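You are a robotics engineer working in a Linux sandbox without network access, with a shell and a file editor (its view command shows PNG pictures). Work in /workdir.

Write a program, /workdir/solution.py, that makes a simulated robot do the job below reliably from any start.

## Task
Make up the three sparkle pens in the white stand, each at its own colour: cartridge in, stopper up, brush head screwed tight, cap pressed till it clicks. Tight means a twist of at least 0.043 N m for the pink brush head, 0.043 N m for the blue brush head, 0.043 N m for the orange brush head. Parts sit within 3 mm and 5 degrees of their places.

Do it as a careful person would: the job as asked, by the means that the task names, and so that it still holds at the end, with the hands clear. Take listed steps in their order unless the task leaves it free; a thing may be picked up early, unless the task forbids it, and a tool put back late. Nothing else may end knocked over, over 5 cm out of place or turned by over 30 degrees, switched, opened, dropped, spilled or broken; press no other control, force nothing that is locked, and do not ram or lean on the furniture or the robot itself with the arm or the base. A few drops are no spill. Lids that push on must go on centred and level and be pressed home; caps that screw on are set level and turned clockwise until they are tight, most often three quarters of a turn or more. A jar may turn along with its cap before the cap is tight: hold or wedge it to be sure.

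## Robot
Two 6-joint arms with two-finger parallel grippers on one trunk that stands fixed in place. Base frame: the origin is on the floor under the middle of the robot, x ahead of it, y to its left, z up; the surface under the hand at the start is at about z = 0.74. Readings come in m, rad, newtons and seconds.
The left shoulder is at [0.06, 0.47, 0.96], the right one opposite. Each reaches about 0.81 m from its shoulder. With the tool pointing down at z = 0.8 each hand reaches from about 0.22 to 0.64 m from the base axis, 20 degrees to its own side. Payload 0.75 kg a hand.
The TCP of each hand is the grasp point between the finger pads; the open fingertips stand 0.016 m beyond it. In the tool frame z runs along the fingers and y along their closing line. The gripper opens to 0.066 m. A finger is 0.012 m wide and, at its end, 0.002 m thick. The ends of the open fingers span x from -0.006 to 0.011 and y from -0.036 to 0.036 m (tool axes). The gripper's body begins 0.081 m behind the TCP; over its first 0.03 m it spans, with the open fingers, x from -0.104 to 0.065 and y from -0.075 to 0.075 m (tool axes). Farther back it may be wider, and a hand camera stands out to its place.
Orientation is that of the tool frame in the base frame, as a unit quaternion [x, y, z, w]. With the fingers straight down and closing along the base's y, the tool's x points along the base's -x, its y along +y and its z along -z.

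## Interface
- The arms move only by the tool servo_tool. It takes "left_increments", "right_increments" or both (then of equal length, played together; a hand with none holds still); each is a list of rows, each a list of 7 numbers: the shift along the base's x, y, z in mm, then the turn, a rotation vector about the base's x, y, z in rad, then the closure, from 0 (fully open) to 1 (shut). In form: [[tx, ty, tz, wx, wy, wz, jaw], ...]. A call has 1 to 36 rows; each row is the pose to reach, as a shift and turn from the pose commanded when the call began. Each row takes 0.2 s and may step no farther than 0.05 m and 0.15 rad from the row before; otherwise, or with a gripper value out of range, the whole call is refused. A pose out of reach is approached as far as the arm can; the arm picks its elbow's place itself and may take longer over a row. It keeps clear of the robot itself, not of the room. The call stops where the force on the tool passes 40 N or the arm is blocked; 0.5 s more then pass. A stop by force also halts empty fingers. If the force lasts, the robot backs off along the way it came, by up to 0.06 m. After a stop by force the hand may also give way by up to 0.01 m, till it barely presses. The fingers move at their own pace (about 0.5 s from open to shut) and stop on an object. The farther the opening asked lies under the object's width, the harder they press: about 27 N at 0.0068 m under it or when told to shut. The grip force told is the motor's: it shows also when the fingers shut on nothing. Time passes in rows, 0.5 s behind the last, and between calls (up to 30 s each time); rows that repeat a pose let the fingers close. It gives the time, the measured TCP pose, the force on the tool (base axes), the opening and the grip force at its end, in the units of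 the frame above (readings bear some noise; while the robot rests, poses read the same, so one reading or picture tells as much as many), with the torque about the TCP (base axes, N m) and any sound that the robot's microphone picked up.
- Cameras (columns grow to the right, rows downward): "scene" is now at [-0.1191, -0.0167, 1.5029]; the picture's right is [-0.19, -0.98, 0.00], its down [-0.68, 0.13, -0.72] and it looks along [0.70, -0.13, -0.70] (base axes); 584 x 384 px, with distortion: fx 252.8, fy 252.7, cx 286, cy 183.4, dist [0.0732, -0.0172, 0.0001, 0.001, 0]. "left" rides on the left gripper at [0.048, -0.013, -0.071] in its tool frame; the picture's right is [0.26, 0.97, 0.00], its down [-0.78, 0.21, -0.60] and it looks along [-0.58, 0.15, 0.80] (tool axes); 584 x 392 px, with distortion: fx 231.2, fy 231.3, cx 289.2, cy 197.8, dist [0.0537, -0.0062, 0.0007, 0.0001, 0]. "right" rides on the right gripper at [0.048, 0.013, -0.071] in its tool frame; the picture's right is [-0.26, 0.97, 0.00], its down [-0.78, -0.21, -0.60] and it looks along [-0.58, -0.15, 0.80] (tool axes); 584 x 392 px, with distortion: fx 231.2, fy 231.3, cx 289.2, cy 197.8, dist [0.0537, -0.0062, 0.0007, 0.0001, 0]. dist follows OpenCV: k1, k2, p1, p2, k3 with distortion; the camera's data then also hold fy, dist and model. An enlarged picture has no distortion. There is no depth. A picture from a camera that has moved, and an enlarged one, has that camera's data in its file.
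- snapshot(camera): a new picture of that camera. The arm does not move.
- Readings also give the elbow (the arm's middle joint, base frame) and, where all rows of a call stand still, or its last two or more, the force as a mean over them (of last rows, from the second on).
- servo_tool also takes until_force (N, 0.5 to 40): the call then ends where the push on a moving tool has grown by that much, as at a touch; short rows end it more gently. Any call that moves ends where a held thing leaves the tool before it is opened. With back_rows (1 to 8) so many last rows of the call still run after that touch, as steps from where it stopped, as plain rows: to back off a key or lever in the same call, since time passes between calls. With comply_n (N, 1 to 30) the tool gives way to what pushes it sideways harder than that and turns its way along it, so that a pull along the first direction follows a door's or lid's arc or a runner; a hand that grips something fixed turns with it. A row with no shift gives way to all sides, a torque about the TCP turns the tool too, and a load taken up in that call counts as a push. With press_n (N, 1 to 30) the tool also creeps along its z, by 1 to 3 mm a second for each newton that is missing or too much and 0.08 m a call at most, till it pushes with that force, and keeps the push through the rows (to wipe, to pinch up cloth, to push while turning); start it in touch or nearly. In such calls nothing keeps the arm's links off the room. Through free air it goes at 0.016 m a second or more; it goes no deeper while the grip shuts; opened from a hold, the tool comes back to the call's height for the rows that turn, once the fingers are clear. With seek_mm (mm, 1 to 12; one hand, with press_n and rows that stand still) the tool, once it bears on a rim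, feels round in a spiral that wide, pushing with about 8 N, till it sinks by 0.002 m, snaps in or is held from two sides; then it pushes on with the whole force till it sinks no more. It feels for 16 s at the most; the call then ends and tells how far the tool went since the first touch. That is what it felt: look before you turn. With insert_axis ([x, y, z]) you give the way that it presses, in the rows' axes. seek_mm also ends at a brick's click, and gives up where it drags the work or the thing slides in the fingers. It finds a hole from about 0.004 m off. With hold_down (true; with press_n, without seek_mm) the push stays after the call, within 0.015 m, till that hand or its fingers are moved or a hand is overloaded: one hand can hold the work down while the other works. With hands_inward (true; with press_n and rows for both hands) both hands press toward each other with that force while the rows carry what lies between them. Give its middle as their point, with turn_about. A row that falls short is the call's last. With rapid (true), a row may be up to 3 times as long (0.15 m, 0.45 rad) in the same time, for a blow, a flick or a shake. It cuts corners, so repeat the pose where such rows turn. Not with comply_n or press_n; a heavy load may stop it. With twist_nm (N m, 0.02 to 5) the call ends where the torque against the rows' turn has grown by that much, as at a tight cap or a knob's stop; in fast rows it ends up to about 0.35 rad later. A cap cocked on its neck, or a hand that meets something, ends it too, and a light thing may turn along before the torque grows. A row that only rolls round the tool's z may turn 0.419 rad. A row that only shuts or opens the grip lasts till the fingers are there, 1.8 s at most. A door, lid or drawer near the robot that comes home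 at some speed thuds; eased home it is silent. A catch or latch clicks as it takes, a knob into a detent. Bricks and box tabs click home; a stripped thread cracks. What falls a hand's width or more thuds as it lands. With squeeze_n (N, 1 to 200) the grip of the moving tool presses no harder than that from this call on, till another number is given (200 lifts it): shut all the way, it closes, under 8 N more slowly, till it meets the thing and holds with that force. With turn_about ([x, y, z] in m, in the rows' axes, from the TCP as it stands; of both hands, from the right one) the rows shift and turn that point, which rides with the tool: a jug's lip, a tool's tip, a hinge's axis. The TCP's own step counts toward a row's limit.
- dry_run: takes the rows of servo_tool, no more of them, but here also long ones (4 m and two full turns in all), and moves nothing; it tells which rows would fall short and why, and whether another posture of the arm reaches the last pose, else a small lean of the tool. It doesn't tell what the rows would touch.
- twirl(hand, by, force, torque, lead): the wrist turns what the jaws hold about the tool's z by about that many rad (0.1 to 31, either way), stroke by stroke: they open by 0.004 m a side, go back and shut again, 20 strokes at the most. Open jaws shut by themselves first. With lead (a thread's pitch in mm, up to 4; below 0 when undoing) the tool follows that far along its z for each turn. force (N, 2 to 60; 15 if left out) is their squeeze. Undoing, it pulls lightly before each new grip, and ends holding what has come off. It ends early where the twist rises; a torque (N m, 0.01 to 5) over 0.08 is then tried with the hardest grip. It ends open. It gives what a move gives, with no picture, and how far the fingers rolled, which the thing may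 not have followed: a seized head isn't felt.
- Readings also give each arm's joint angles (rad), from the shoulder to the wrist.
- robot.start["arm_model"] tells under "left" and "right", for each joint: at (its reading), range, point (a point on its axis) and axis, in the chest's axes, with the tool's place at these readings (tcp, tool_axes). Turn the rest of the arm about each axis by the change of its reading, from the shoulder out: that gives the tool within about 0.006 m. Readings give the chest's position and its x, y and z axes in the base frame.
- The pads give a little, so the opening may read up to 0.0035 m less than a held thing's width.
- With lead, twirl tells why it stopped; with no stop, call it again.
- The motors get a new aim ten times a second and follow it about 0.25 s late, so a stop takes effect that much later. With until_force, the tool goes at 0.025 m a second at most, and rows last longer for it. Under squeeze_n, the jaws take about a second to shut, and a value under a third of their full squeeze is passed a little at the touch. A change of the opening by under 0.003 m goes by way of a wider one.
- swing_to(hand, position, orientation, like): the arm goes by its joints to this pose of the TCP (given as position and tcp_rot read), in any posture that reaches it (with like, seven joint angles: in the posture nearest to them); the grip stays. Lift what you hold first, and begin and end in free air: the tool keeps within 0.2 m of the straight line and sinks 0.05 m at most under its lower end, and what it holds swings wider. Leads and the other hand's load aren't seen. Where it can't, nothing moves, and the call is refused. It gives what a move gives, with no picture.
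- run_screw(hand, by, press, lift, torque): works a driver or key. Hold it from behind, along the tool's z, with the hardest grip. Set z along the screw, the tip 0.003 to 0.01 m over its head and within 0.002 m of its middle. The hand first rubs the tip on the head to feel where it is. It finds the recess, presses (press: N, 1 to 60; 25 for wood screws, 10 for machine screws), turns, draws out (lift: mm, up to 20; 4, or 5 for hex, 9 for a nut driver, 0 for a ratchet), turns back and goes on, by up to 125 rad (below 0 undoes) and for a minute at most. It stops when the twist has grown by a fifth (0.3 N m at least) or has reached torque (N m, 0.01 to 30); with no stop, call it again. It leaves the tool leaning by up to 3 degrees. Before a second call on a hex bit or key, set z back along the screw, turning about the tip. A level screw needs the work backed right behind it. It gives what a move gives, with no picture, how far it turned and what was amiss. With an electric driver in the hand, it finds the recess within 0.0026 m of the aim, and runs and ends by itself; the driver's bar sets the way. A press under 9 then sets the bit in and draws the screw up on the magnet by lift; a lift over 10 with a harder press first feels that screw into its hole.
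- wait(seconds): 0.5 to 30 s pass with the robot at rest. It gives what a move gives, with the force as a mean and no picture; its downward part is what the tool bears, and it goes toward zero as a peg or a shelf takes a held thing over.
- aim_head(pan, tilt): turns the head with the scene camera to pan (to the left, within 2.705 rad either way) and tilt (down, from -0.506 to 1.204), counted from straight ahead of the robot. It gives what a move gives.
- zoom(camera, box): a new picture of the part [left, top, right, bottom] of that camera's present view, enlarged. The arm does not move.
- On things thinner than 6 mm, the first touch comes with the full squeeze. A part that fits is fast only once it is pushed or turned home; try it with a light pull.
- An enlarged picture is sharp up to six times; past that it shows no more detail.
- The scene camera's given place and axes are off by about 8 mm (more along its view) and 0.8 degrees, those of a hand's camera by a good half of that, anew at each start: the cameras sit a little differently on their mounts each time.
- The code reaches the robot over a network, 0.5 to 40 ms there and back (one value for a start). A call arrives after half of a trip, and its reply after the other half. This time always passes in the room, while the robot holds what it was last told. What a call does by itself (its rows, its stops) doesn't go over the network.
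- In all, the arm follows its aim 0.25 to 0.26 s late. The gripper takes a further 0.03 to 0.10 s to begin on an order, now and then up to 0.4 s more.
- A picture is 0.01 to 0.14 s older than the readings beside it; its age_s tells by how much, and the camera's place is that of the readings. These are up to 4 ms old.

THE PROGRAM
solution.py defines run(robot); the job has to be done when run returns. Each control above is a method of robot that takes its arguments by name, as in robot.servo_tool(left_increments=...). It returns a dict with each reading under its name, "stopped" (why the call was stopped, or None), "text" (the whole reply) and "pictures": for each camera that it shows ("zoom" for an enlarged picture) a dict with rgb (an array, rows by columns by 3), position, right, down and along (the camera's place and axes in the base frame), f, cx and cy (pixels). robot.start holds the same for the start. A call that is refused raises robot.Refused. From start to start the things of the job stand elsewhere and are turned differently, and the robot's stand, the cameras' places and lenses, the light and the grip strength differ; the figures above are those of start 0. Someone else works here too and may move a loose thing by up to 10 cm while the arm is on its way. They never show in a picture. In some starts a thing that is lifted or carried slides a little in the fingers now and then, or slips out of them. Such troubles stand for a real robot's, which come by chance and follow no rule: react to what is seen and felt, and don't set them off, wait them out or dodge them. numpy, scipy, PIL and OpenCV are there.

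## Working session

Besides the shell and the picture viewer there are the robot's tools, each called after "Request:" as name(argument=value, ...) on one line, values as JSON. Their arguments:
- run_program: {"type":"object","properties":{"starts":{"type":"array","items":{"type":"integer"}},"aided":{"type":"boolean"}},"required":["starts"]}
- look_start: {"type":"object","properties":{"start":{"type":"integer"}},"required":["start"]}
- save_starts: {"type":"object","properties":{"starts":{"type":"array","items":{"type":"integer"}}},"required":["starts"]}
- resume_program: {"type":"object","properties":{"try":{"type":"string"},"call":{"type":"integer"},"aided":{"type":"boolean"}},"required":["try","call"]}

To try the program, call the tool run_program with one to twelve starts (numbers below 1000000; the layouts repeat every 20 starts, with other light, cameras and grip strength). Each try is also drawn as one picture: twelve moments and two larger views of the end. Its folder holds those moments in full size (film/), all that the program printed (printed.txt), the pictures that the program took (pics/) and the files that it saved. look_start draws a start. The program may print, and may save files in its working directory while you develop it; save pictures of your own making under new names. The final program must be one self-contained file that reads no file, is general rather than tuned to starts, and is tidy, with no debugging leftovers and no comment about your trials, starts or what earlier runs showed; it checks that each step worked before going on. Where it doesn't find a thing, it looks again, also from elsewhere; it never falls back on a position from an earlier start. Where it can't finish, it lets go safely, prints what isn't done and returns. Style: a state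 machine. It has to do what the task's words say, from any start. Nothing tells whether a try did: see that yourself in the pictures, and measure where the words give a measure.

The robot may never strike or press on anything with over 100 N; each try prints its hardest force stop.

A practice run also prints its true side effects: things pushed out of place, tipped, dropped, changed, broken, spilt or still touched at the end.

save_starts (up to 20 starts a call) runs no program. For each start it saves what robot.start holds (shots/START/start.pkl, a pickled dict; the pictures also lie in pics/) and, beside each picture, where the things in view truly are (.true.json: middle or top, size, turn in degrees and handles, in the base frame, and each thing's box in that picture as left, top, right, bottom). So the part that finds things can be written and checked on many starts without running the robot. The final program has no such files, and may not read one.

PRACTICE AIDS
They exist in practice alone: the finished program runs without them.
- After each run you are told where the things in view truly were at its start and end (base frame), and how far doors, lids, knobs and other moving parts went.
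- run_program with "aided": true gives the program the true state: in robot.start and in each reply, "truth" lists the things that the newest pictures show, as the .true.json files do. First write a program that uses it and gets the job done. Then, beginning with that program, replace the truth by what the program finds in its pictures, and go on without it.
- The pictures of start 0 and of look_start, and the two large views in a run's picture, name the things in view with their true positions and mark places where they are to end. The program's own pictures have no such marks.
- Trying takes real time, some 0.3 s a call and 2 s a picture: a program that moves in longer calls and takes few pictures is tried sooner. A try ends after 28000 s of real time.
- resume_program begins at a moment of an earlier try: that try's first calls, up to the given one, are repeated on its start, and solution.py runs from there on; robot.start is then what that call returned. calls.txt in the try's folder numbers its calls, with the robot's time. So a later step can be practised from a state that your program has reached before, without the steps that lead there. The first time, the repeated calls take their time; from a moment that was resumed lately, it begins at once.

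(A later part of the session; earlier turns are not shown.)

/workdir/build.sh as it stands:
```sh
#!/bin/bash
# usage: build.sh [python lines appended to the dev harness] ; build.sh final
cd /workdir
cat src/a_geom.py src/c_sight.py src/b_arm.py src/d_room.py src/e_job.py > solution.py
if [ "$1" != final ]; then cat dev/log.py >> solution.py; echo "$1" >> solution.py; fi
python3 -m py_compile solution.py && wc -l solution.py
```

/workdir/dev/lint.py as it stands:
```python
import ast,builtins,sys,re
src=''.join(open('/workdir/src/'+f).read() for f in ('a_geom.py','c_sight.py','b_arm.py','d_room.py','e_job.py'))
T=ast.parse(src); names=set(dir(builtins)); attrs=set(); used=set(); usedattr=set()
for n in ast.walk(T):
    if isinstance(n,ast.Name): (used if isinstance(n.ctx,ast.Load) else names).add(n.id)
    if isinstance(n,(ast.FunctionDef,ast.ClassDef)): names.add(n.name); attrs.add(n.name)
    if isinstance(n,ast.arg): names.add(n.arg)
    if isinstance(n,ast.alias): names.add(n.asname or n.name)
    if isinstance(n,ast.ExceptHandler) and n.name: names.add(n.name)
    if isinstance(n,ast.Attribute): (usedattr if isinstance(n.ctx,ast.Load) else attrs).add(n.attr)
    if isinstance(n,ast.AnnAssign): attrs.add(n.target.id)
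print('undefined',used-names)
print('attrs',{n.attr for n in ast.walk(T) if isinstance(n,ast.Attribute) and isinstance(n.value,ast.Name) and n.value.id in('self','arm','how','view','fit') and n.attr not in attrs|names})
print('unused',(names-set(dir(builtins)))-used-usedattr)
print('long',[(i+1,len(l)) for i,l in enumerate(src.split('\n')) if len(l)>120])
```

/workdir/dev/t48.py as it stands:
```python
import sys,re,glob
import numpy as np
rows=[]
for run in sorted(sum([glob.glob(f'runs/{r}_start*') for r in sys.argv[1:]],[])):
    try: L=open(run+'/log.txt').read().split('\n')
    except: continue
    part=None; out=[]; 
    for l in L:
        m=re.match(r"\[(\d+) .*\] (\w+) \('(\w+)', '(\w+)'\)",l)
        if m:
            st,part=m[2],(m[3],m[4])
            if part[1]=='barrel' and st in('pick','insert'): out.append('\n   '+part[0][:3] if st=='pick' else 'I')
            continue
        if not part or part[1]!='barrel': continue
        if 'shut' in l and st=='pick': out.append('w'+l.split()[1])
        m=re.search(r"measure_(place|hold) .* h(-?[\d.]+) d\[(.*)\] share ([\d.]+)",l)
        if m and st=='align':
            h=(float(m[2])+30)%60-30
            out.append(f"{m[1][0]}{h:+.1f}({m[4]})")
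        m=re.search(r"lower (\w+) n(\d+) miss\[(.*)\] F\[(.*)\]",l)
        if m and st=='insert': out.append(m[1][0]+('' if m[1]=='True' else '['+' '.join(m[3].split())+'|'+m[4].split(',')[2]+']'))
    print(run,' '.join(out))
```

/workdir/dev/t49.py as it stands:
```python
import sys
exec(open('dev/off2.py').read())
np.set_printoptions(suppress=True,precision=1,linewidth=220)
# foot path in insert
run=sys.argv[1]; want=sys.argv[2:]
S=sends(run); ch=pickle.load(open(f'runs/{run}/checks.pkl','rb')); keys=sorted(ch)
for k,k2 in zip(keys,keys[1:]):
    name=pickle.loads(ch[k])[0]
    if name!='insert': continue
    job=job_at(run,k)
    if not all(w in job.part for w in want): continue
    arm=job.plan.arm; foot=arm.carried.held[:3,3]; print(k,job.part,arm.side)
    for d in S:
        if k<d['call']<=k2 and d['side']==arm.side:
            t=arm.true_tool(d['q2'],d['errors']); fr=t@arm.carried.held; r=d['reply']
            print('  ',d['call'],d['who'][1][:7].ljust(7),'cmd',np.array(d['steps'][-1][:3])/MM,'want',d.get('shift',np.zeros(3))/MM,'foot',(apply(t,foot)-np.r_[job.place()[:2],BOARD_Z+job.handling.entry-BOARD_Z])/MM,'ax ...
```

```bash
cd /workdir; cat src/e_job.py | sed -n 400,770p
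```

```text
        if contrast < 0.2 or labels.max(0).min() < 0.4 or len(set(labels.argmax(0))) < 3:
            return False
        if self.stand is None or np.linalg.norm(stand[:3, 3] - self.stand[:3, 3]) > 6 * MM:
            self.mounted = {part: stand @ inverse(self.stand) @ frame for part, frame in self.mounted.items()}
            self.stand, self.sockets = stand, dict(zip(TINTS, SOCKETS[labels.argmax(0)]))
        return True

    def take_stock(self, view):
        """Note where the fixtures and the loose parts are. A part that is hidden counts as where it was."""
        self.fixtures = find_fixtures(view, self.board)
        for colour in TINTS:
            kinds = [kind for kind in SHAPES if (colour, kind) not in self.mounted]
            for kind, frame in self.spot(view, colour, kinds, self.board[:3, 3], np.inf).items():
                self.loose[colour, kind] = frame

    def calibrate(self):
        """Learn from a few views of the grid how each hand truly lies; the labels tell one cell from the next."""
        labels = [(colour, apply(self.stand, socket + LABEL)) for colour, socket in self.sockets.items()]
        cells = lattice([2 * GRID] * 2, GRID).reshape(-1, 3) @ self.board[:3, :3].T
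        for arm in self.arms:
            for x, y, z, heading, tilt in ((-120, 100, 170, -40, 5), (-80, 140, 170, -85, 5), (-130, 200, 150, 5, 15),
                                           (-80, 80, 140, -55, 40), (-130, 100, 150, -20, 30)):
                point = self.stand[:3, 3] + np.array([x, arm.sign * y, z]) * MM
                arm.travel([tool_pose(point, arm.sign * heading, tilt)])
                view = arm.glance(self.board)
                fit = fit_grid(view, self.board, True)
                if fit:
                    view.frame = fit[0]
                    shown = [sum(label_shows(view, colour, label - cell) for colour, label in labels) for cell in cells]
                    if max(shown) > 1.4:
                        arm.calibrate(arm.q, shifted(fit[0], cells[np.argmax(shown)]), fit[1])
            if len(arm.sightings) < 3:
                raise Trouble(f"the {arm.side} hand's camera does not make out the grid")
            self.park(arm)
        for kind in SHAPES:
            source = np.mean([frame[:3, 3] for part, frame in self.loose.items() if part[1] == kind] or [UP], axis=0)
            distance = {colour: np.linalg.norm(apply(self.stand, s) - source) for colour, s in self.sockets.items()}
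            self.steps += [(colour, kind) for colour in sorted(TINTS, key=distance.get, reverse=True)]
        return self.survey

    # states: finding a part

    def survey(self):
        """With the hands out of the way, choose the next part and look the board over."""
        self.park(*self.arms)
        left = [part for part in self.steps
                if part not in self.done and self.due(part) and self.failures[part] < ATTEMPTS]
        if not left:
            return None
        self.part, self.examined, self.misses = left[0], 0, 0
        if self.part in self.mounted:
            return self.inspect
        view = panorama(self.robot, View(self.robot.snapshot(camera="scene")["pictures"]["scene"]), self.board)
        view.frame = self.scene_fix @ view.told
        view.balance(self.board)
        self.find_stand(view)
        self.take_stock(view)
        if self.part[1] == "barrel":
            self.part = next(filter(self.shut_in, self.loose), self.part)
        if self.part not in self.loose or self.failures[self.part] % 3 == 2:
            return self.search
        return self.examine if self.part[1] == "barrel" or is_lying(self.loose[self.part]) else self.choose_grasp

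    def search(self):
        """Look for the part with the hands' cameras, place by place."""
        colour, kind = self.part
        kinds = [other for other in SHAPES if (colour, other) not in self.mounted]
        last = self.loose.pop(self.part, self.stand if self.taken_from is None else self.taken_from)[:3, 3]
        places = apply(self.board, [(x, y, 0) for x in (-0.08, 0.11) for y in np.linspace(-0.36, 0.36, 6)])
        for place in sorted(places, key=lambda place: np.linalg.norm(place - last)):
            room = self.surroundings()
            best = best_of((room.merit(arm, [tool], OPENING, enough=40 * MM) + 4 * abs(tool[0, 1]), arm, tool)
                           for arm, heading in product(self.arms, range(-180, 180, 20))
                           for tool in [camera_on(arm, place, heading, 55, 0.27)])
            if best:
                _, arm, tool = best
                self.park(self.other(arm))
                self.go(arm, tool)
                arm.set_jaws(OPENING)
                view = arm.look(self.board, around(upright(place), 0, 0.05, 0.1))
                found = self.spot(view, colour, kinds, place, 0.14)
                if kind in found:
                    self.loose[self.part] = found[kind]
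                    return self.examine
        self.failures[self.part] += 2
        raise Trouble("it is not to be found")

    def examine(self):
        """See from two sides how the part stands or lies, and how it is turned."""
        frame, kind = self.loose[self.part], self.part[1]
        self.examined += 1
        if self.examined > 4:
            raise Trouble("it does not stay where it is seen")
        best = best_of(self.viewpoints(frame))
        if best is None:
            return self.choose_grasp
        _, arm, tools = best
        self.park(self.other(arm))
        arm.set_jaws(OPENING)
        views = []
        for tool in tools:
            self.go(arm, tool)
            views.append(self.view_of(arm, frame, 18 * MM))
        self.loose[self.part] = seen = self.locate(views, frame)
        if kind == "cap" and is_lying(seen):
            toward_eyes = unit((views[0].eye + views[1].eye - 2 * apply(frame, self.shape.middle)) * [1, 1, 0])
            if not is_lying(frame) or abs(seen[:3, 2] @ toward_eyes) < 0.8:
                return self.examine
            top_is_near = seen[:3, 2] @ toward_eyes > 0
            if end_is_closed(views, apply(seen, self.shape.length * top_is_near * UP), seen[:3, 2]) != top_is_near:
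                self.loose[self.part] = end_for_end(seen, self.shape)
        return self.choose_grasp

    # states: bringing it to its place

    def choose_grasp(self):
        frame = self.loose[self.part]
        self.plan = self.due(self.part) and self.plan_direct(frame) or self.plan_aside(frame)
        if self.plan is None:
            raise Trouble("neither hand can take it")
        return self.approach

    def approach(self):
        """Stand off the part, and see that it is still there."""
        arm, grip, frame = self.plan.arm, self.plan.grip, self.loose[self.part]
        self.park(self.other(arm))
        arm.set_jaws(grip.opening, squeeze_n=self.handling.squeeze)
        self.go(arm, standoff(grip.tool))
        fit = self.refine([self.view_of(arm, frame, 12 * MM)], frame, spin=0.02)
        point = apply(grip.tool, grip.point)
        shift = apply(fit.frame @ inverse(frame), point) - point
        if fit.share < 0.38 or np.linalg.norm(shift) > 6 * MM:
            return self.examine
        self.plan = self.plan._replace(grip=grip._replace(tool=shifted(grip.tool, shift)))
        self.loose[self.part] = shifted(frame, shift)
        return self.pick

    def pick(self):
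        arm, grip, frame = self.plan.arm, self.plan.grip, self.loose[self.part]
        self.reach_round(arm, grip.tool, grip.point)
        arm.set_jaws(0)
        if not 1.3 * grip.radius < arm.width < 2 * grip.radius + 2 * MM:
            raise Trouble("the fingers did not close on it")
        if self.part[1] == "barrel" and arm.width > ACROSS_FLATS and not is_lying(frame) and self.examined < 3:
            self.let_go(arm)
            self.loose[self.part], self.examined = frame @ upright(np.zeros(3), 30), self.examined + 1
            return self.choose_grasp
        self.taken_from, self.turned, self.felt_home = self.loose.pop(self.part), 0, False
        arm.carried = Carried(self.shape, inverse(grip.tool) @ frame)
        foot = arm.carried.held[:3, 3]
        for _ in range(4):
            arm.nudge(np.r_[arm.miss(grip.tool, foot)[:2], 9 * MM], foot)
        return self.put_aside if self.plan.aside else self.align

    def put_aside(self):
        arm, point = self.plan.arm, self.plan.grip.point
        tool = self.plan.goal @ inverse(arm.carried.held)
        self.go(arm, shifted(tool, HOVER * UP))
        arm.settle(shifted(tool, 18 * MM * UP), point, within=2 * MM, height=4 * MM, tries=4)
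        arm.lower(shifted(tool, -1 * MM * UP), point, give=5 * MM, steer=0.6)
        self.loose[self.part], self.examined = self.plan.goal, 0
        self.let_go(arm)
        return self.examine if self.due(self.part) and not self.failures[self.part] else self.survey

    def holding_at(self, z):
        """The tool's pose that holds the part plumb over its place, with its foot at that height."""
        heading = heading_of(self.plan.goal[:3, 0])
        if self.part[1] == "barrel":
            heading -= (heading - heading_of(self.stand[:3, 0]) + 30) % 60 - 30
        return at_height(upright(self.place(), heading), z) @ inverse(self.plan.arm.carried.held)

    def measure_place(self, views):
        colour, kind = self.part
        slack = np.array([2, 2, 0.2]) * MM
        if kind == "barrel":
            empty = [("dim", SOCKET + socket) for tint, socket in self.sockets.items()
                     if (tint, kind) not in self.mounted]
            fit = fit_outline(views, empty, self.stand, doubt(slack, 1e-4, 0.02))
        else:
            base = (colour, "head" if kind == "cap" else "barrel")
            frame = self.mounted[base]
            fit = fit_outline(views, SHAPES[base[1]].painted(colour, STAND_Z - frame[2, 3]), frame, doubt(slack, 0.012))
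        if fit.share < 0.33:
            raise Trouble("its place is not to be made out")
        if kind == "barrel":
            self.stand = fit.frame
        else:
            self.mounted[base] = fit.frame

    def measure_hold(self, arm, views):
        """Find how the part sits in the fingers: it may have slid along their pads and swung between them."""
        frame, (x, y, z), none = arm.tool @ arm.carried.held, arm.tool[:3, :3].T, np.zeros(3)
        spin = 0.12 if self.part[1] == "barrel" else 1e-4
        for wider in (1, 2.5):
            spread = np.c_[np.r_[x * 3 * MM * wider, none], np.r_[z * 3 * MM * wider, none], np.r_[y * 1 * MM, none],
                           np.r_[none, y * 0.05 * wider], np.r_[none, np.cross(y, UP) * 0.015], np.r_[none, UP * spin]]
            fit = fit_outline(views, self.shape.painted(self.part[0]), frame, spread, self.handling.height * UP)
            if fit.share > 0.4:
                held = inverse(arm.tool) @ fit.frame
                if self.part[1] == "barrel" and arm.width < ACROSS_FLATS:      # the pads tell its turn best
                    held = held @ upright(none, heading_of(held[1, :3]) % 60 - 30)
                arm.carried = Carried(self.shape, held)
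                return np.linalg.norm(fit.frame[:3, 3] - frame[:3, 3])
        raise Trouble("it is not to be made out in the fingers")

    def align(self):
        """Hold the part over its place, and measure both with two cameras."""
        arm, how = self.plan.arm, self.handling
        for _ in range(3):
            hover, last = self.holding_at(how.entry + HOVER), self.holding_at(how.release)
            if not np.isfinite(self.surroundings(ignore=self.pen()).merit(arm, [hover, last], how.opening)):
                raise Trouble("it sits in the fingers so that it can't be put in")
            self.go(arm, shifted(hover, 6 * MM * UP))
            entry = np.r_[self.place()[:2], how.entry]
            cameras = self.watch(arm, [hover, last, standoff(last)], entry + 10 * MM * UP)
            arm.settle(hover, arm.carried.held[:3, 3], within=1.5 * MM, height=3 * MM, tries=6)
            top = HOVER + min(self.shape.length, 60 * MM)
            views = [camera.look(self.board, around(upright(entry), -52 * MM, top, 14 * MM)) for camera in cameras]
            self.measure_place(views)
            if self.measure_hold(arm, views) < 4 * MM:
                break
        return self.insert

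    def insert(self):
        """Come down plumb over the place. Where the part is astray just above the rim, rise and come down again."""
        arm, how, kind = self.plan.arm, self.handling, self.part[1]
        foot, gate = arm.carried.held[:3, 3], self.holding_at(how.entry + 1.5 * MM)
        arm.settle(self.holding_at(how.entry + HOVER), foot, within=4 * MM, height=5 * MM, angle=0.02, tries=4)
        for patience in np.linspace(1, 2, 7):
            arm.lower(gate, foot, give=12 * MM)
            if np.linalg.norm(arm.miss(gate, foot)[:2]) < patience * how.play:
                break
            arm.nudge(22 * MM * UP, foot)
        arm.lower(self.holding_at(how.caught - 4.5 * MM), foot, step=3.5 * MM, steer=0.8)
        if apply(arm.tool, foot)[2] > how.caught:
            self.misses += 1
            arm.travel([self.holding_at(how.entry + HOVER)], pace=8 * MM)
            if self.misses % 4 == 0:
                raise Trouble("it does not go in")
            return self.align
        self.mounted[self.part] = at_height(arm.tool @ arm.carried.held, how.seat)
        if kind != "head":
            arm.lower(self.holding_at(how.release), foot, step=7 * MM, steer=0.4, give=10 * MM)
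        if kind == "cap":
            return self.press
        self.let_go(arm)
        return self.inspect

    def press(self):
        """Push the cap down, a newton or so at a time, till it clicks."""
        arm, how = self.plan.arm, self.handling
        seated, foot, pushed = self.holding_at(how.seat), arm.carried.held[:3, 3], 0
        while not self.felt_home and pushed < 75 * MM and arm.miss(seated, foot)[2] < 7 * MM:
            before = arm.tool[2, 3]
            reply = arm.send([np.r_[0.5 * arm.miss(seated, foot)[:2], -3 * MM, 0, 0, 0]])
            self.felt_home = any(sound in reply["text"] for sound in ("snap", "click"))
            pushed += 3 * MM - (before - arm.tool[2, 3])
        self.let_go(arm)
        return self.inspect

    def screw(self):
        """Turn the head stroke by stroke till it holds the fingers back by more than the torque that is asked.

        Fingers that slip for long roll off the collar, so the strokes are short near the thread's end. The wrist's
        friction differs with a stroke's length, so only the short ones are compared.
        """
        how = self.handling
        arm, tools = self.plan_strokes(np.r_[self.place()[:2], how.seat + 8.5 * MM])
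        self.plan = self.plan._replace(arm=arm)
        self.park(self.other(arm))
        arm.set_jaws(SCREW_OPENING, squeeze_n=how.squeeze)
        self.go(arm, standoff(tools[0]))
        self.reach_round(arm, tools[0], how.point)
        at, twists = 0, []
        while not self.felt_home and self.turned < OVERTURN:
            if at > len(tools) - 3:
                arm.travel(tools[at - 1::-1])
                at = 0
            arm.settle(tools[at], how.point, within=1.5 * MM, height=2 * MM, angle=0.03, tries=5)
            arm.set_jaws(0)
            if abs(arm.width - 17.5 * MM) > 2.5 * MM:
                raise Trouble("the fingers did not close on it")
            stroke = tools[at + 1:][:max(2, (THREAD - NEAR_END - self.turned) // 10)]
            at, self.turned = at + len(stroke), self.turned + 10 * len(stroke)
            lower = -arm.miss(tools[0], how.point)[2] - 1.5 * MM        # so as never to lift the head
            arm.travel([shifted(tool, lower * UP) for tool in stroke])
            if self.turned > THREAD - NEAR_END:
                twists.append(arm.twist())
            if self.turned >= THREAD + NEAR_END:
                self.felt_home = np.mean(twists[-5:]) - np.mean(twists[:5]) > TIGHT_TORQUE
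            arm.set_jaws(SCREW_OPENING)
        self.let_go(arm)
        return self.inspect

    def measure_seat(self, z):
        """The pose of the part that has been put in, with its foot near that height, as both cameras see it."""
        arm, (colour, kind) = self.plan.arm, self.part
        frame = upright(np.r_[self.place()[:2], z], heading_of(self.mounted[self.part][:3, 0]))
        sunk = max(0, self.handling.entry - z) * self.shape.long
        points = around(frame, sunk - 8 * MM, self.shape.length + 14 * MM, 14 * MM)
        if np.linalg.norm(arm.tool[:3, 3] - points.mean(0)) > 0.2:
            self.watch(self.other(arm), [self.other(arm).tool], points.mean(0))
        views = [camera.look(self.board, points) for camera in self.watch(arm, [arm.tool], points.mean(0))]
        pieces = [piece for piece in self.shape.painted(colour, sunk) if np.ptp(piece[1][:, 2]) > 0]
        for wider in (1, 3):
            spread = doubt(np.array([1.5, 1.5, 3]) * MM * wider, 0.03, 0.03 * (kind == "barrel") + 1e-4)
            fit = fit_outline(views, pieces, frame, spread, (sunk + self.shape.length) / 2 * UP)
            if fit.share > 0.36:
                return fit.frame
        del self.mounted[self.part]
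        raise Trouble("it is not in its place")

    def inspect(self):
        """See whether the part sits where it belongs."""
        how, (colour, kind) = self.handling, self.part
        due = how.seat - PITCH * min(self.turned, THREAD) / 360
        self.mounted[self.part] = frame = self.measure_seat(due)
        sits = frame[2, 3] - due < (2.5 * MM if self.shape.long or kind == "cap" and self.felt_home else 1.3 * MM)
        if sits and (kind != "head" or self.felt_home or self.turned >= OVERTURN):
            self.done.add(self.part)
            print(f"{colour} {kind}: in place")
            return self.survey
        on_thread = kind == "head" and frame[2, 3] < how.seat + 2 * MM
        if not sits and (self.turned or not on_thread):
            self.failures[self.part] += 1
            self.turned, self.felt_home = max(0, round((how.seat - frame[2, 3]) / PITCH * 360)), False
        if self.failures[self.part] >= ATTEMPTS:
            return self.survey
        if on_thread:
            return self.screw
        self.loose[self.part] = self.mounted.pop(self.part)
        return self.choose_grasp

    # states: when something has gone wrong

    def recover(self):
        """Draw back from the trouble. A part that is still in hand is kept; all else is let go."""
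        if not self.steps:
            return self.clear_view if self.failures[None] < 3 else None
        arm = self.plan.arm if self.plan else None
        if arm and arm.carried and self.part not in self.mounted:
            if self.failures[self.part] < ATTEMPTS + 3:
                if apply(arm.tool, arm.carried.held[:3, 3])[2] < self.handling.entry + 15 * MM:
                    arm.travel([shifted(arm.tool, HOVER * UP)], pace=8 * MM)
                self.park(self.other(arm))
                return self.replan
            arm.carried = None
            arm.lower(at_height(arm.tool, BOARD_Z), self.plan.grip.point, give=5 * MM)
        for arm in self.arms:
            if arm.tool[2, 3] < 0.92 or arm.width < 20 * MM:
                self.let_go(arm)
        return self.survey

    def replan(self):
        """Try the place from another side; where that has not helped, put the part down and take it afresh."""
        arm, failures, room = self.plan.arm, self.failures[self.part], self.surroundings(ignore=self.pen())
        onward = not self.plan.aside and best_of(self.goals(room, arm, arm.carried.held))
        if onward and failures % 3 and failures < ATTEMPTS:
            self.plan = self.plan._replace(goal=onward[1])
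            return self.align
        aside = best_of(self.free_poses(arm, self.taken_from, arm.carried.held))
        if aside is None:
            raise Trouble("there is no room to put it down")
        self.plan = self.plan._replace(goal=aside[1], aside=True)
        return self.put_aside


def run(robot):
    Job(robot).run()
```

```bash
cd /workdir; cat src/b_arm.py
```

```text
# ---------------------------------------------------------------- the arms

JOINTS = [0, 1, 3, 4, 5, 6]                                      # the readings that belong to real joints
FRICTION = np.array([4.9, 15.3, 8.4, 2.2, 2.5, 4.7]) * 1e-3      # how far friction lets each joint lag, rad
SLACK = np.array([4.3, 9.5, 7.5, 1.0, 2.5, 4.3]) * 1e-3          # as much of that as is sure
SAG = np.array([0, 39, 32, 43, 28, 0]) * 1e-3                    # how far each joint sags, rad per m of lever
OPENING = 66 * MM


class Arm:
    """One arm. It learns from the grid how its hand truly lies, and moves it by true poses."""

    # Spread of the unknowns: joint zeros, the arm's foot, the camera's shift and turn on its mount.
    PRIOR = np.r_[np.radians([1.5, 1, 1, 3, 3, 5]), [15 * MM] * 3, [4 * MM] * 3, np.radians([0.4] * 3)]

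    def __init__(self, robot, side):
        self.robot, self.side = robot, side
        model, chest = robot.start["arm_model"][side], np.array(robot.start["chest position"])
        self.axes = unit(np.array(model["axis"])[JOINTS])
        self.points = np.array(model["point"])[JOINTS] + chest
        self.zero = np.array(model["at"])[JOINTS]
        self.limits = np.array(model["range"])[JOINTS]
        self.home = pose(np.array(model["tool_axes"]).T, model["tcp"] + chest)
        self.mount = inverse(self.home) @ View(robot.start["pictures"][side]).told
        self.errors, self.sightings = np.zeros(15), []
        self.jaw, self.carried = 0.0, None
        self.sign = 1 if side == "left" else -1
        self.read(robot.start)
        self.aim, self.load = self.aim_for(self.q), np.zeros(6)

    # kinematics

    def forward(self, q):
        """The tool's pose as the motors tell it, and its Jacobian."""
        rotation, shift, axes, points = np.eye(3), np.zeros(3), [], []
        for axis, point, angle in zip(self.axes, self.points, q - self.zero):
            axes.append(rotation @ axis)
            points.append(rotation @ point + shift)
            rotation = rotation @ turn(axis * angle)
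            shift = points[-1] - rotation @ point
        frame = np.r_[np.c_[rotation, shift], [[0, 0, 0, 1]]] @ self.home
        return frame, np.r_[np.cross(axes, frame[:3, 3] - np.array(points)).T, np.array(axes).T]

    def solve(self, target, q):
        """The joint angles near q that the motors would tell as target."""
        for _ in range(30):
            frame, jacobian = self.forward(q)
            error = gap(target, frame)
            if np.abs(error).max() < 1e-5:
                break
            step = np.linalg.solve(jacobian.T @ jacobian + 1e-6 * np.eye(6), jacobian.T @ error)
            q = q + step * min(1, 0.4 / np.abs(step).max())
        return q

    def posture(self, target):
        """The joint angles for a true pose, elbow up and wrist bent. None where it is not well within reach."""
        motion = shifted(target, -self.errors[6:9]) @ inverse(self.home)
        shoulder, elbow, wrist = self.points[[1, 2, 4]]
        upper, fore, reach = elbow - shoulder, wrist - elbow, apply(motion, wrist) - shoulder
        cosine = (reach @ reach - upper @ upper - fore @ fore) / (2 * np.linalg.norm(upper) * np.linalg.norm(fore))
        if not -0.8 < cosine < 0.95:
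            return None
        a, d = self.axes, np.zeros(6)
        d[0] = angle_about(a[0], upper + fore, reach)
        d[2] = np.arccos(cosine) - angle_about(a[2], upper, fore)
        d[1] = angle_about(a[1], upper + turn(a[2] * d[2]) @ fore, turn(-a[0] * d[0]) @ reach)
        rest = (turn(a[0] * d[0]) @ turn(a[1] * d[1]) @ turn(a[2] * d[2])).T @ motion[:3, :3]
        d[4] = np.arccos(np.clip(a[3] @ rest @ a[5], -1, 1)) - angle_about(a[4], a[3], a[5])
        d[3] = angle_about(a[3], turn(a[4] * d[4]) @ a[5], rest @ a[5])
        d[5] = angle_about(a[5], a[4], (turn(a[3] * d[3]) @ turn(a[4] * d[4])).T @ rest @ a[4])
        q = (self.zero + d - self.errors[:6] + np.pi) % (2 * np.pi) - np.pi
        inside = (q > self.limits[:, 0] + 0.12) & (q < self.limits[:, 1] - 0.12)
        return q if inside.all() and q[4] > 0.3 else None

    def aim_for(self, q):
        """The pose to command so that, but for friction, the joints come to rest at q."""
        return self.forward(q + SAG * self.forward(q)[1][2])[0]

    def true_tool(self, q, errors=None):
        errors = self.errors if errors is None else errors
        return shifted(self.forward(q + errors[:6])[0], errors[6:9])

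    def true_mount(self, errors=None):
        return moved(self.mount, (self.errors if errors is None else errors)[9:])

    def joints_for(self, target, q):
        return self.solve(shifted(target, -self.errors[6:9]), q + self.errors[:6]) - self.errors[:6]

    @property
    def tool(self):
        return self.true_tool(self.q)

    def calibrate(self, q, camera, weight):
        """Take in one sighting of the hand camera's true pose."""
        blur = np.diag([(0.2 * MM) ** 2] * 3 + [1e-3 ** 2] * 3)
        root = np.linalg.cholesky(np.linalg.inv(np.linalg.inv(weight + np.eye(6)) + blur)).T
        self.sightings.append((q, camera, root))
        used = self.sightings[:6] + self.sightings[6:][-14:]

        def misfit(errors):
            mount = self.true_mount(errors)
            return np.array([root @ gap(seen, self.true_tool(q, errors) @ mount) for q, seen, root in used])

        for _ in range(3 if len(used) < 6 else 1):
            base = misfit(self.errors)
            slope = np.stack([(misfit(self.errors + 1e-5 * e) - base) / 1e-5 for e in np.eye(15)], -1)
            trust = 1 / (1 + (base ** 2).mean(1) / 9) if len(used) > 5 else np.ones(len(used))
            normal = np.einsum("n,nki,nkj->ij", trust, slope, slope) + np.diag(self.PRIOR ** -2.0)
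            pull = np.einsum("n,nki,nk->i", trust, slope, base) + self.errors / self.PRIOR ** 2
            self.errors = self.errors - np.linalg.solve(normal, pull)

    def glance(self, board):
        """A picture from the hand's camera, posed by the joints alone."""
        self.send([np.zeros(6)])
        view = View(self.robot.snapshot(camera=self.side)["pictures"][self.side])
        view.frame = self.tool @ self.true_mount()
        view.balance(board)
        return view

    def look(self, board, points=None):
        """A picture posed with the help of the grid; an enlarged one round the points where some are given."""
        wide = self.glance(board)
        fit = fit_grid(wide, board, False)
        if fit and np.linalg.norm(fit[0][:3, 3] - wide.eye) < 6 * MM:
            self.calibrate(self.q, *fit)
            reckoned, weight = self.tool @ self.true_mount(), fit[1] / 4
            firmness = np.diag(np.repeat([0.7 * MM, 3e-3], 3) ** -2.0)
            wide.frame = moved(reckoned, np.linalg.solve(weight + firmness, weight @ gap(fit[0], reckoned)))
        if points is None:
            return wide
        pixels, limit = wide.project(points), np.array(wide.rgb.shape[1::-1])
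        size = limit * np.clip((np.ptp(pixels, axis=0) / limit).max(), 0.17, 0.9)
        corner = np.clip((pixels.min(0) + pixels.max(0) - size) / 2, 0, limit - size)
        return wide.enlarged(self.robot, self.side, (*corner, *(corner + size)))

    # readings and motion

    def read(self, reply):
        """Joint angles that agree best with all of a reply's readings."""
        side = self.side
        q = np.array(reply[side + "_joint angles"])[JOINTS]
        frame, jacobian = self.forward(q)
        told = pose(Rotation.from_quat(reply[side + "_tcp_rot"]).as_matrix(), reply[side + "_position"])
        sharpness = 1 / np.array([6e-5] * 3 + [8e-4] * 3)
        slope = jacobian * sharpness[:, None]
        self.q = q + np.linalg.solve(slope.T @ slope + np.eye(6) / 6e-4 ** 2, slope.T @ (gap(told, frame) * sharpness))
        self.width = reply[side + "_grip_width"]
        self.reply = reply

    def send(self, steps, **options):
        """Play rows of shift and turn. Keep track of the commanded pose, and of how far friction is taken up."""
        before = self.q
        rows = [[*map(float, step[:3] / MM), *map(float, step[3:]), float(self.jaw)] for step in steps]
        self.read(self.robot.servo_tool(**{self.side + "_increments": rows}, **options))
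        self.aim = moved(self.aim, steps[-1])
        asked = self.solve(moved(self.forward(before)[0], steps[-1]), self.q) - before
        made = self.q - before
        self.load = np.clip(self.load + asked - made, -1.2 * SLACK, 1.2 * SLACK)
        slid = (np.abs(made) > 2.5e-3) & (made * asked > 0)
        self.load[slid] = (np.sign(made) * 1.2 * SLACK)[slid]
        stop = self.reply["stopped"] or "out of reach" in self.reply["text"] and "out of reach"
        if stop:
            self.aim, self.load = self.aim_for(self.q), np.zeros(6)
        if self.carried and self.width < 3 * MM:
            self.carried = None
            raise Trouble("the part is not in the fingers")
        if stop:
            raise Trouble(f"the {self.side} arm was stopped: {stop}")
        return self.reply

    def command(self, aims, pace):
        way = steps_through([self.aim] + aims, pace, 0.13)
        for first in range(0, len(way), 34):
            self.send([gap(aim, self.aim) for aim in way[first:first + 34]])

    def relax(self):
        """Take all push off the joints, so that their friction holds the hand still."""
        self.command([self.aim_for(self.q)], 12 * MM)

    def travel(self, targets, pace=35 * MM):
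        """Go through the true poses by straight lines, leading each joint by its sag and its friction."""
        q, way = self.q, []
        lead = self.solve(self.aim, q) - self.solve(self.aim_for(q), q)
        for target in steps_through([self.tool] + targets, pace, 0.1):
            last, q = q, self.joints_for(target, q)
            lead = np.clip(lead + 12 * (q - last), -FRICTION, FRICTION)
            way.append(self.aim_for(q + lead))
        self.command(way + way[-1:], 45 * MM)
        self.load = np.clip(lead, -1.2 * SLACK, 1.2 * SLACK)
        if self.jaw < 1:                # an open hand is free, so its miss shows where it is really aimed
            self.aim = moved(self.aim, 0.3 * gap(self.tool, targets[-1]))

    def nudge(self, shift, in_tool, spin=np.zeros(3), pace=4 * MM, **options):
        """Shift a point of the tool a little, asking for as much more as friction will swallow."""
        frame, jacobian = self.forward(self.q)
        to_point = jacobian[:3] + np.cross(jacobian[3:].T, frame[:3, :3] @ in_tool).T
        to_joints = np.linalg.inv(jacobian)
        load = np.clip(self.load, -SLACK, SLACK) + to_joints[:, 3:] @ spin
        ask = np.array(shift, float)
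        for _ in range(60):
            pushed = load + to_joints[:, :3] @ ask
            miss = shift - to_point @ (pushed - np.clip(pushed, -SLACK, SLACK))
            ask += 0.7 * miss * (np.linalg.norm(miss) > 0.15 * MM)
        count = int(max(np.linalg.norm(shift) / pace, np.linalg.norm(spin) / 0.04)) + 1
        rows = [np.r_[ask + shift * (k / count - 1), spin * k / count] for k in range(1, count + 1)]
        return self.send(rows, **options)

    def miss(self, target, in_tool):
        return apply(target, in_tool) - apply(self.tool, in_tool)

    def settle(self, target, in_tool, within=0.5 * MM, height=1.5 * MM, angle=0.014, tries=12):
        """Bring a point of the tool to where it lies in the target pose."""
        for k in range(tries):
            miss, spin = self.miss(target, in_tool), gap(target, self.tool)[3:]
            level = np.linalg.norm(spin) < angle or k > tries / 2
            if level and np.linalg.norm(miss[:2]) < within and abs(miss[2]) < height:
                return True
            if 0 < miss[2] < height:
                miss[2] = 0
            self.nudge(0.85 * miss, in_tool, spin * (not level))
        return False

    def lower(self, target, in_tool, step=4 * MM, give=7 * MM, steer=1.0):
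        """Sink to the target in even steps, keeping plumb over it. False where something bears the tool first."""
        outward = unit(self.tool[:2, 3] - self.points[0, :2])
        gain = steer * (1.2 * np.eye(2) - 0.55 * np.outer(outward, outward))       # the arm answers best outward
        unanswered, free_force = -8 * MM, np.inf           # at first the joints' friction may swallow that much
        while True:
            miss = self.miss(target, in_tool)
            if miss[2] > -0.8 * MM:
                return True
            sink = max(1.2 * MM, -miss[2] / max(1, round(-miss[2] / step)))
            force = self.nudge(np.r_[gain @ miss[:2], -sink], in_tool)[self.side + "_force"][2]
            sunk = self.miss(target, in_tool)[2] - miss[2]
            unanswered += sink - 2 * max(sunk, 0)
            if sunk > sink / 2:
                unanswered, free_force = 0, force
            if unanswered > give or force > min(free_force + 7, 20):
                self.send([np.r_[UP * 4 * MM, 0, 0, 0]])
                return False

    def twist(self):
        """The torque that holds the fingers back from a clockwise turn, with the wrist's own friction."""
        torques = [self.send([np.zeros(6)])[self.side + "_torque"] for _ in range(4)]
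        return -np.mean(torques, axis=0) @ self.tool[:3, 2]

    def set_jaws(self, width, **options):
        self.jaw = float(np.clip(1 - width / OPENING, 0, 1))
        self.send([np.zeros(6)] * 2, **options)
```

```bash
cd /workdir; python3 dev/t49.py 042_start58 blue barrel | head -80; python3 dev/t48.py 042 | head -60
```

```text
202 ('blue', 'barrel') left
   203 lower   cmd [ 4.   3.6 -4.2] want [ 0.5  0.7 -4.2] foot [-0.6 -2.  22.2] ax [-0.1  0.1] F [0.9, -0.7, 2.5]
   204 lower   cmd [ 1.1  1.9 -4.1] want [ 1.1  1.9 -4.1] foot [ 0.7  0.2 17.8] ax [-0.   0.1] F [-0.3, -0.9, 2.0]
   205 lower   cmd [-4.5 -3.5 -4.1] want [-0.7 -0.4 -4.1] foot [ 0.6  0.6 14.6] ax [-0.   0.1] F [0.1, -0.5, 2.9]
   206 lower   cmd [-0.7 -0.7 -4.4] want [-0.7 -0.7 -4.4] foot [0.6 0.9 9.2] ax [-0.   0.1] F [0.7, -0.5, 1.7]
   207 lower   cmd [-0.8 -1.  -3.9] want [-0.8 -1.  -3.9] foot [-0.4  1.   4.3] ax [ 0.1 -0.1] F [0.1, 0.7, 1.9]
   208 lower   cmd [ 3.  -4.   2.1] want [ 0.1 -0.8 -2.8] foot [ 0.1 -0.3  2.3] ax [ 0.4 -0.4] F [-4.9, 7.1, 0.9]
   209 lower   cmd [ 1.3  6.2 -6.3] want [-0.   0.2 -3.2] foot [ 0.4 -1.4 -0.3] ax [ 0.1 -0.1] F [0.6, -1.4, 3.8]
   210 lower   cmd [-0.3  1.2 -4.8] want [-0.   0.9 -3.4] foot [ 1.6 -1.8 -0.7] ax [-0.1  0.2] F [1.0, -1.2, 9.3]
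   211 lower   cmd [-0.9  0.9 -3.3] want [-0.9  0.9 -3.3] foot [ 2.2 -2.2 -1. ] ax [-0.4  0.6] F [1.1, -0.6, 10.5]
   212 lower   cmd [-4.9 -2.2 -2.3] want [-1.2  1.1 -3.2] foot [ 2.2 -2.1 -1.3] ax [-0.6  0.8] F [1.0, -1.1, 11.3]
   213 g       cmd [0. 0. 4.] want [0. 0. 0.] foot [ 1.2 -0.6 -2.7] ax [-0.5  0.6] F [4.1, -2.5, 1.6]
   215 insert  cmd [ 6.5 -6.4 55.8] want [0. 0. 0.] foot [ 0.4 -0.5 26.4] ax [-0.   0.1] F [1.1, 0.3, -3.3]
221 ('blue', 'barrel') left
   222 settle  cmd [ 0.1  7.4 -7.5] want [-0.3 -0.1 -3.1] foot [-1.5 -1.3 26.2] ax [-0.1  0.4] F [6.5, -6.6, -1.6]
   223 lower   cmd [ 1.   2.5 -9.1] want [ 1.8  1.5 -4.1] foot [ 0.4 -0.3 23. ] ax [-0.4  1. ] F [2.8, -5.0, 0.4]
   224 lower   cmd [-4.8 -2.1 -8.6] want [-0.3  0.1 -4.3] foot [ 0.5  1.  18.5] ax [-0.7  1.1] F [4.9, -3.1, 0.4]
   225 lower   cmd [-1.2 -0.8 -6. ] want [-0.8 -1.  -4.3] foot [ 1.2 -1.  18. ] ax [-1.1  1.5] F [2.1, -2.6, 1.5]
   226 lower   cmd [-0.9  0.6 -4.1] want [-0.9  0.6 -4.1] foot [-0.1 -0.5 14.2] ax [-1.2  1.6] F [1.5, -1.1, 1.5]
   227 lower   cmd [ 3.9  3.6 -4.2] want [ 0.2  0.5 -4.2] foot [-1.4 -1.2 12. ] ax [-1.1  1.9] F [-0.4, -1.9, 1.8]
   228 lower   cmd [ 1.6  1.4 -3.5] want [ 1.6  1.4 -3.5] foot [-0.   0.8  7.2] ax [-1.   1.8] F [0.2, -1.0, 2.3]
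   229 lower   cmd [-4.  -3.8 -5.7] want [-0.2 -0.7 -5.7] foot [0.5 1.3 3.1] ax [-1.2  1.8] F [1.5, 0.4, 1.7]
   230 lower   cmd [ 2.1 -4.8  3.4] want [-0.8 -1.3 -1.6] foot [-0.1  0.9  0.8] ax [-0.7  1.3] F [-4.8, 5.8, 0.1]
   231 insert  cmd [ 2.2 -2.5 33.1] want [ 0.  0. 22.] foot [-0.   0.8 16.1] ax [ 0.3 -0. ] F [0.0, 1.1, -4.7]
   232 lower   cmd [-3.1  2.5 -8.9] want [-0.2 -0.7 -3.7] foot [ 0.6  0.6 13.9] ax [-0.1  0.4] F [6.2, -7.5, -1.3]
   233 lower   cmd [-1.7  0.5 -9.6] want [-0.8 -0.7 -4.1] foot [ 0.3 -0.7 10.1] ax [-0.5  1. ] F [4.4, -4.0, 0.0]
   234 lower   cmd [ 2.8  4.7 -9. ] want [-0.1  0.5 -4.3] foot [-0.2 -2.1  7.9] ax [-0.9  1.6] F [0.9, -1.2, 2.0]
   235 lower   cmd [ 0.8  1.9 -3.2] want [ 0.8  1.9 -3.2] foot [ 0.2 -1.5  5.9] ax [-1.   1.7] F [0.6, -1.2, 1.9]
   236 lower   cmd [ 0.2  1.2 -4.4] want [ 0.2  1.2 -4.4] foot [-0.8 -0.1  2. ] ax [-1.   1.7] F [0.5, -1.3, 2.5]
   237 insert  cmd [ 1.3 -9.1 38.2] want [ 0.  0. 22.] foot [-0.5  1.2 19.3] ax [ 0.3 -0.1] F [0.5, -0.3, -3.9]
   238 lower   cmd [ -3.    2.7 -11.6] want [ 0.1 -0.9 -4.4] foot [ 0.3  0.4 16.5] ax [-0.2  0.6] F [5.0, -5.7, -0.7]
   239 lower   cmd [-1.2  0.7 -8.8] want [-0.4 -0.4 -3.7] foot [-0.8  1.2 11.4] ax [-0.4  0.9] F [5.0, -5.1, -1.0]
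   240 lower   cmd [ 0.1 -0.4 -7.1] want [ 0.5 -0.9 -5. ] foot [ 1.4 -1.3 12.5] ax [-0.9  1.5] F [1.4, -1.6, 1.2]
   241 lower   cmd [-1.   0.7 -3.7] want [-1.   0.7 -3.7] foot [ 1.8 -1.5 11. ] ax [-1.1  1.7] F [1.2, -0.8, 2.1]
   242 lower   cmd [-1.3  0.8 -4.7] want [-1.3  0.8 -4.7] foot [ 0.3 -0.1  6.5] ax [-1.1  1.8] F [1.1, -0.9, 2.6]
   243 lower   cmd [-0.3  0.  -5. ] want [-0.3  0.  -5. ] foot [ 0.1 -0.1  1.4] ax [-1.1  1.7] F [1.2, -0.8, 1.7]
   244 lower   cmd [-0.1  0.1 -4. ] want [-0.1  0.1 -4. ] foot [ 0.2 -0.7 -0.2] ax [-1.2  1.9] F [-0.1, 1.1, 4.3]
   245 lower   cmd [ 3.8  3.7 -3.4] want [ 0.   0.4 -3.4] foot [ 1.2 -0.6 -0.7] ax [-1.4  2. ] F [-0.5, 2.6, 7.2]
   246 lower   cmd [-4.6 -3.  -3.3] want [-0.8  0.2 -3.3] foot [ 2.3 -2.1 -0.7] ax [-1.6  2.5] F [-0.9, 1.9, 10.6]
   247 lower   cmd [-1.4  0.9 -3.3] want [-1.3  1.  -3.3] foot [ 1.9 -1.2 -7.9] ax [-1.8  2.4] F [2.3, -2.0, 3.5]
   248 lower   cmd [-1.2  0.4 -2.6] want [-1.2  0.4 -2.6] foot [  1.9  -1.1 -10.1] ax [-2.   2.5] F [2.1, -2.4, 2.5]
   250 lower   cmd [-0.6  0.2 -6. ] want [-0.6  0.2 -6. ] foot [  2.   -1.2 -16. ] ax [-2.   2.7] F [3.8, -3.3, 3.5]
   251 lower   cmd [-0.6  0.2 -6. ] want [-0.6  0.2 -6. ] foot [  1.9  -1.2 -19.6] ax [-2.3  2.9] F [3.3, -3.4, 2.7]
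   252 lower   cmd [-0.6  0.2 -2.4] want [-0.6  0.2 -2.4] foot [  2.   -1.4 -21.6] ax [-2.3  2.9] F [4.3, -2.8, 3.5]
   254 let_go  cmd [12.2 -3.9 21.4] want [0. 0. 0.] foot [  1.7  -1.4 -20.4] ax [-2.2  2.7] F [-1.9, 2.2, -1.5]
   255 g       cmd [0. 0. 0.] want [0. 0. 0.] foot [  2.5  -3.3 -19.3] ax [-2.3  3.2] F [0.6, -1.3, -0.9]
   256 let_go  cmd [-9.  17.8 62.3] want [0. 0. 0.] foot [-7.9  9.1 39.3] ax [-2.4  3.6] F [5.1, -6.7, -2.4]
runs/042_start105 
   ora w16.5 p+1.0(0.94) h-2.4(0.71) I T T T 
   blu w16.1 p+0.9(0.88) h+2.5(0.70) I T T T T F[-0. -0.6 -1.8| 1.4] T 
   pin w16.4 p+0.9(0.89) h+4.0(0.77) I T T T T T
runs/042_start111 
   ora w16.5 p+0.0(0.91) h-2.5(0.82) I T T T T T 
   blu w16.2 p+0.0(0.90) h+2.3(0.79) I T T T T 
   pin w16.4 p+0.0(0.84) h+5.6(0.71) I T T T
runs/042_start116 
   ora w16.3 p+0.9(0.87) h+0.5(0.76) I T T T T 
   blu w16.5 p+1.0(0.83) h+3.2(0.77) I T T T 
   pin w16.4 p+0.9(0.78) h+2.2(0.64) I T T T T
runs/042_start207 
   ora w16.5 p+0.0(0.89) h+3.4(0.83) I T T T 
   blu w16.3 p+0.0(0.88) h+2.9(0.82) I T T T 
   pin w16.1 p-0.1(0.81) h+0.6(0.71) I T T T
runs/042_start35 
   ora w16.3 p+0.0(0.90) h+1.4(0.79) I T T T T T 
   blu w16.5 p+0.0(0.89) h+0.8(0.77) I T T T 
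   pin w16.2 p+0.0(0.85) h+0.5(0.69) I T T T T
runs/042_start58 
   ora w16.2 p+0.0(0.86) h+0.4(0.76) I T T T T T T 
   blu w16.1 p-0.1(0.88) h+4.2(0.77) I T F[-1.2 0.6 -7.8| 1.6] p+0.0(0.89) h+4.4(0.78) I T T T T T 
   pin w16.5 p-0.1(0.84) h+6.4(0.72) I T T T T
```

```bash
cd /workdir; python3 dev/lint.py; ./build.sh final; cp solution.py dev/final_043.py; cp -r src dev/src_043; wc -l solution.py; python3 -c "import solution; print('ok')"; grep -n "open(\|pickle\|truth" solution.py
```

```text
undefined set()
attrs set()
unused {'__init__', '_'}
long []
1756 solution.py
1756 solution.py
ok
```

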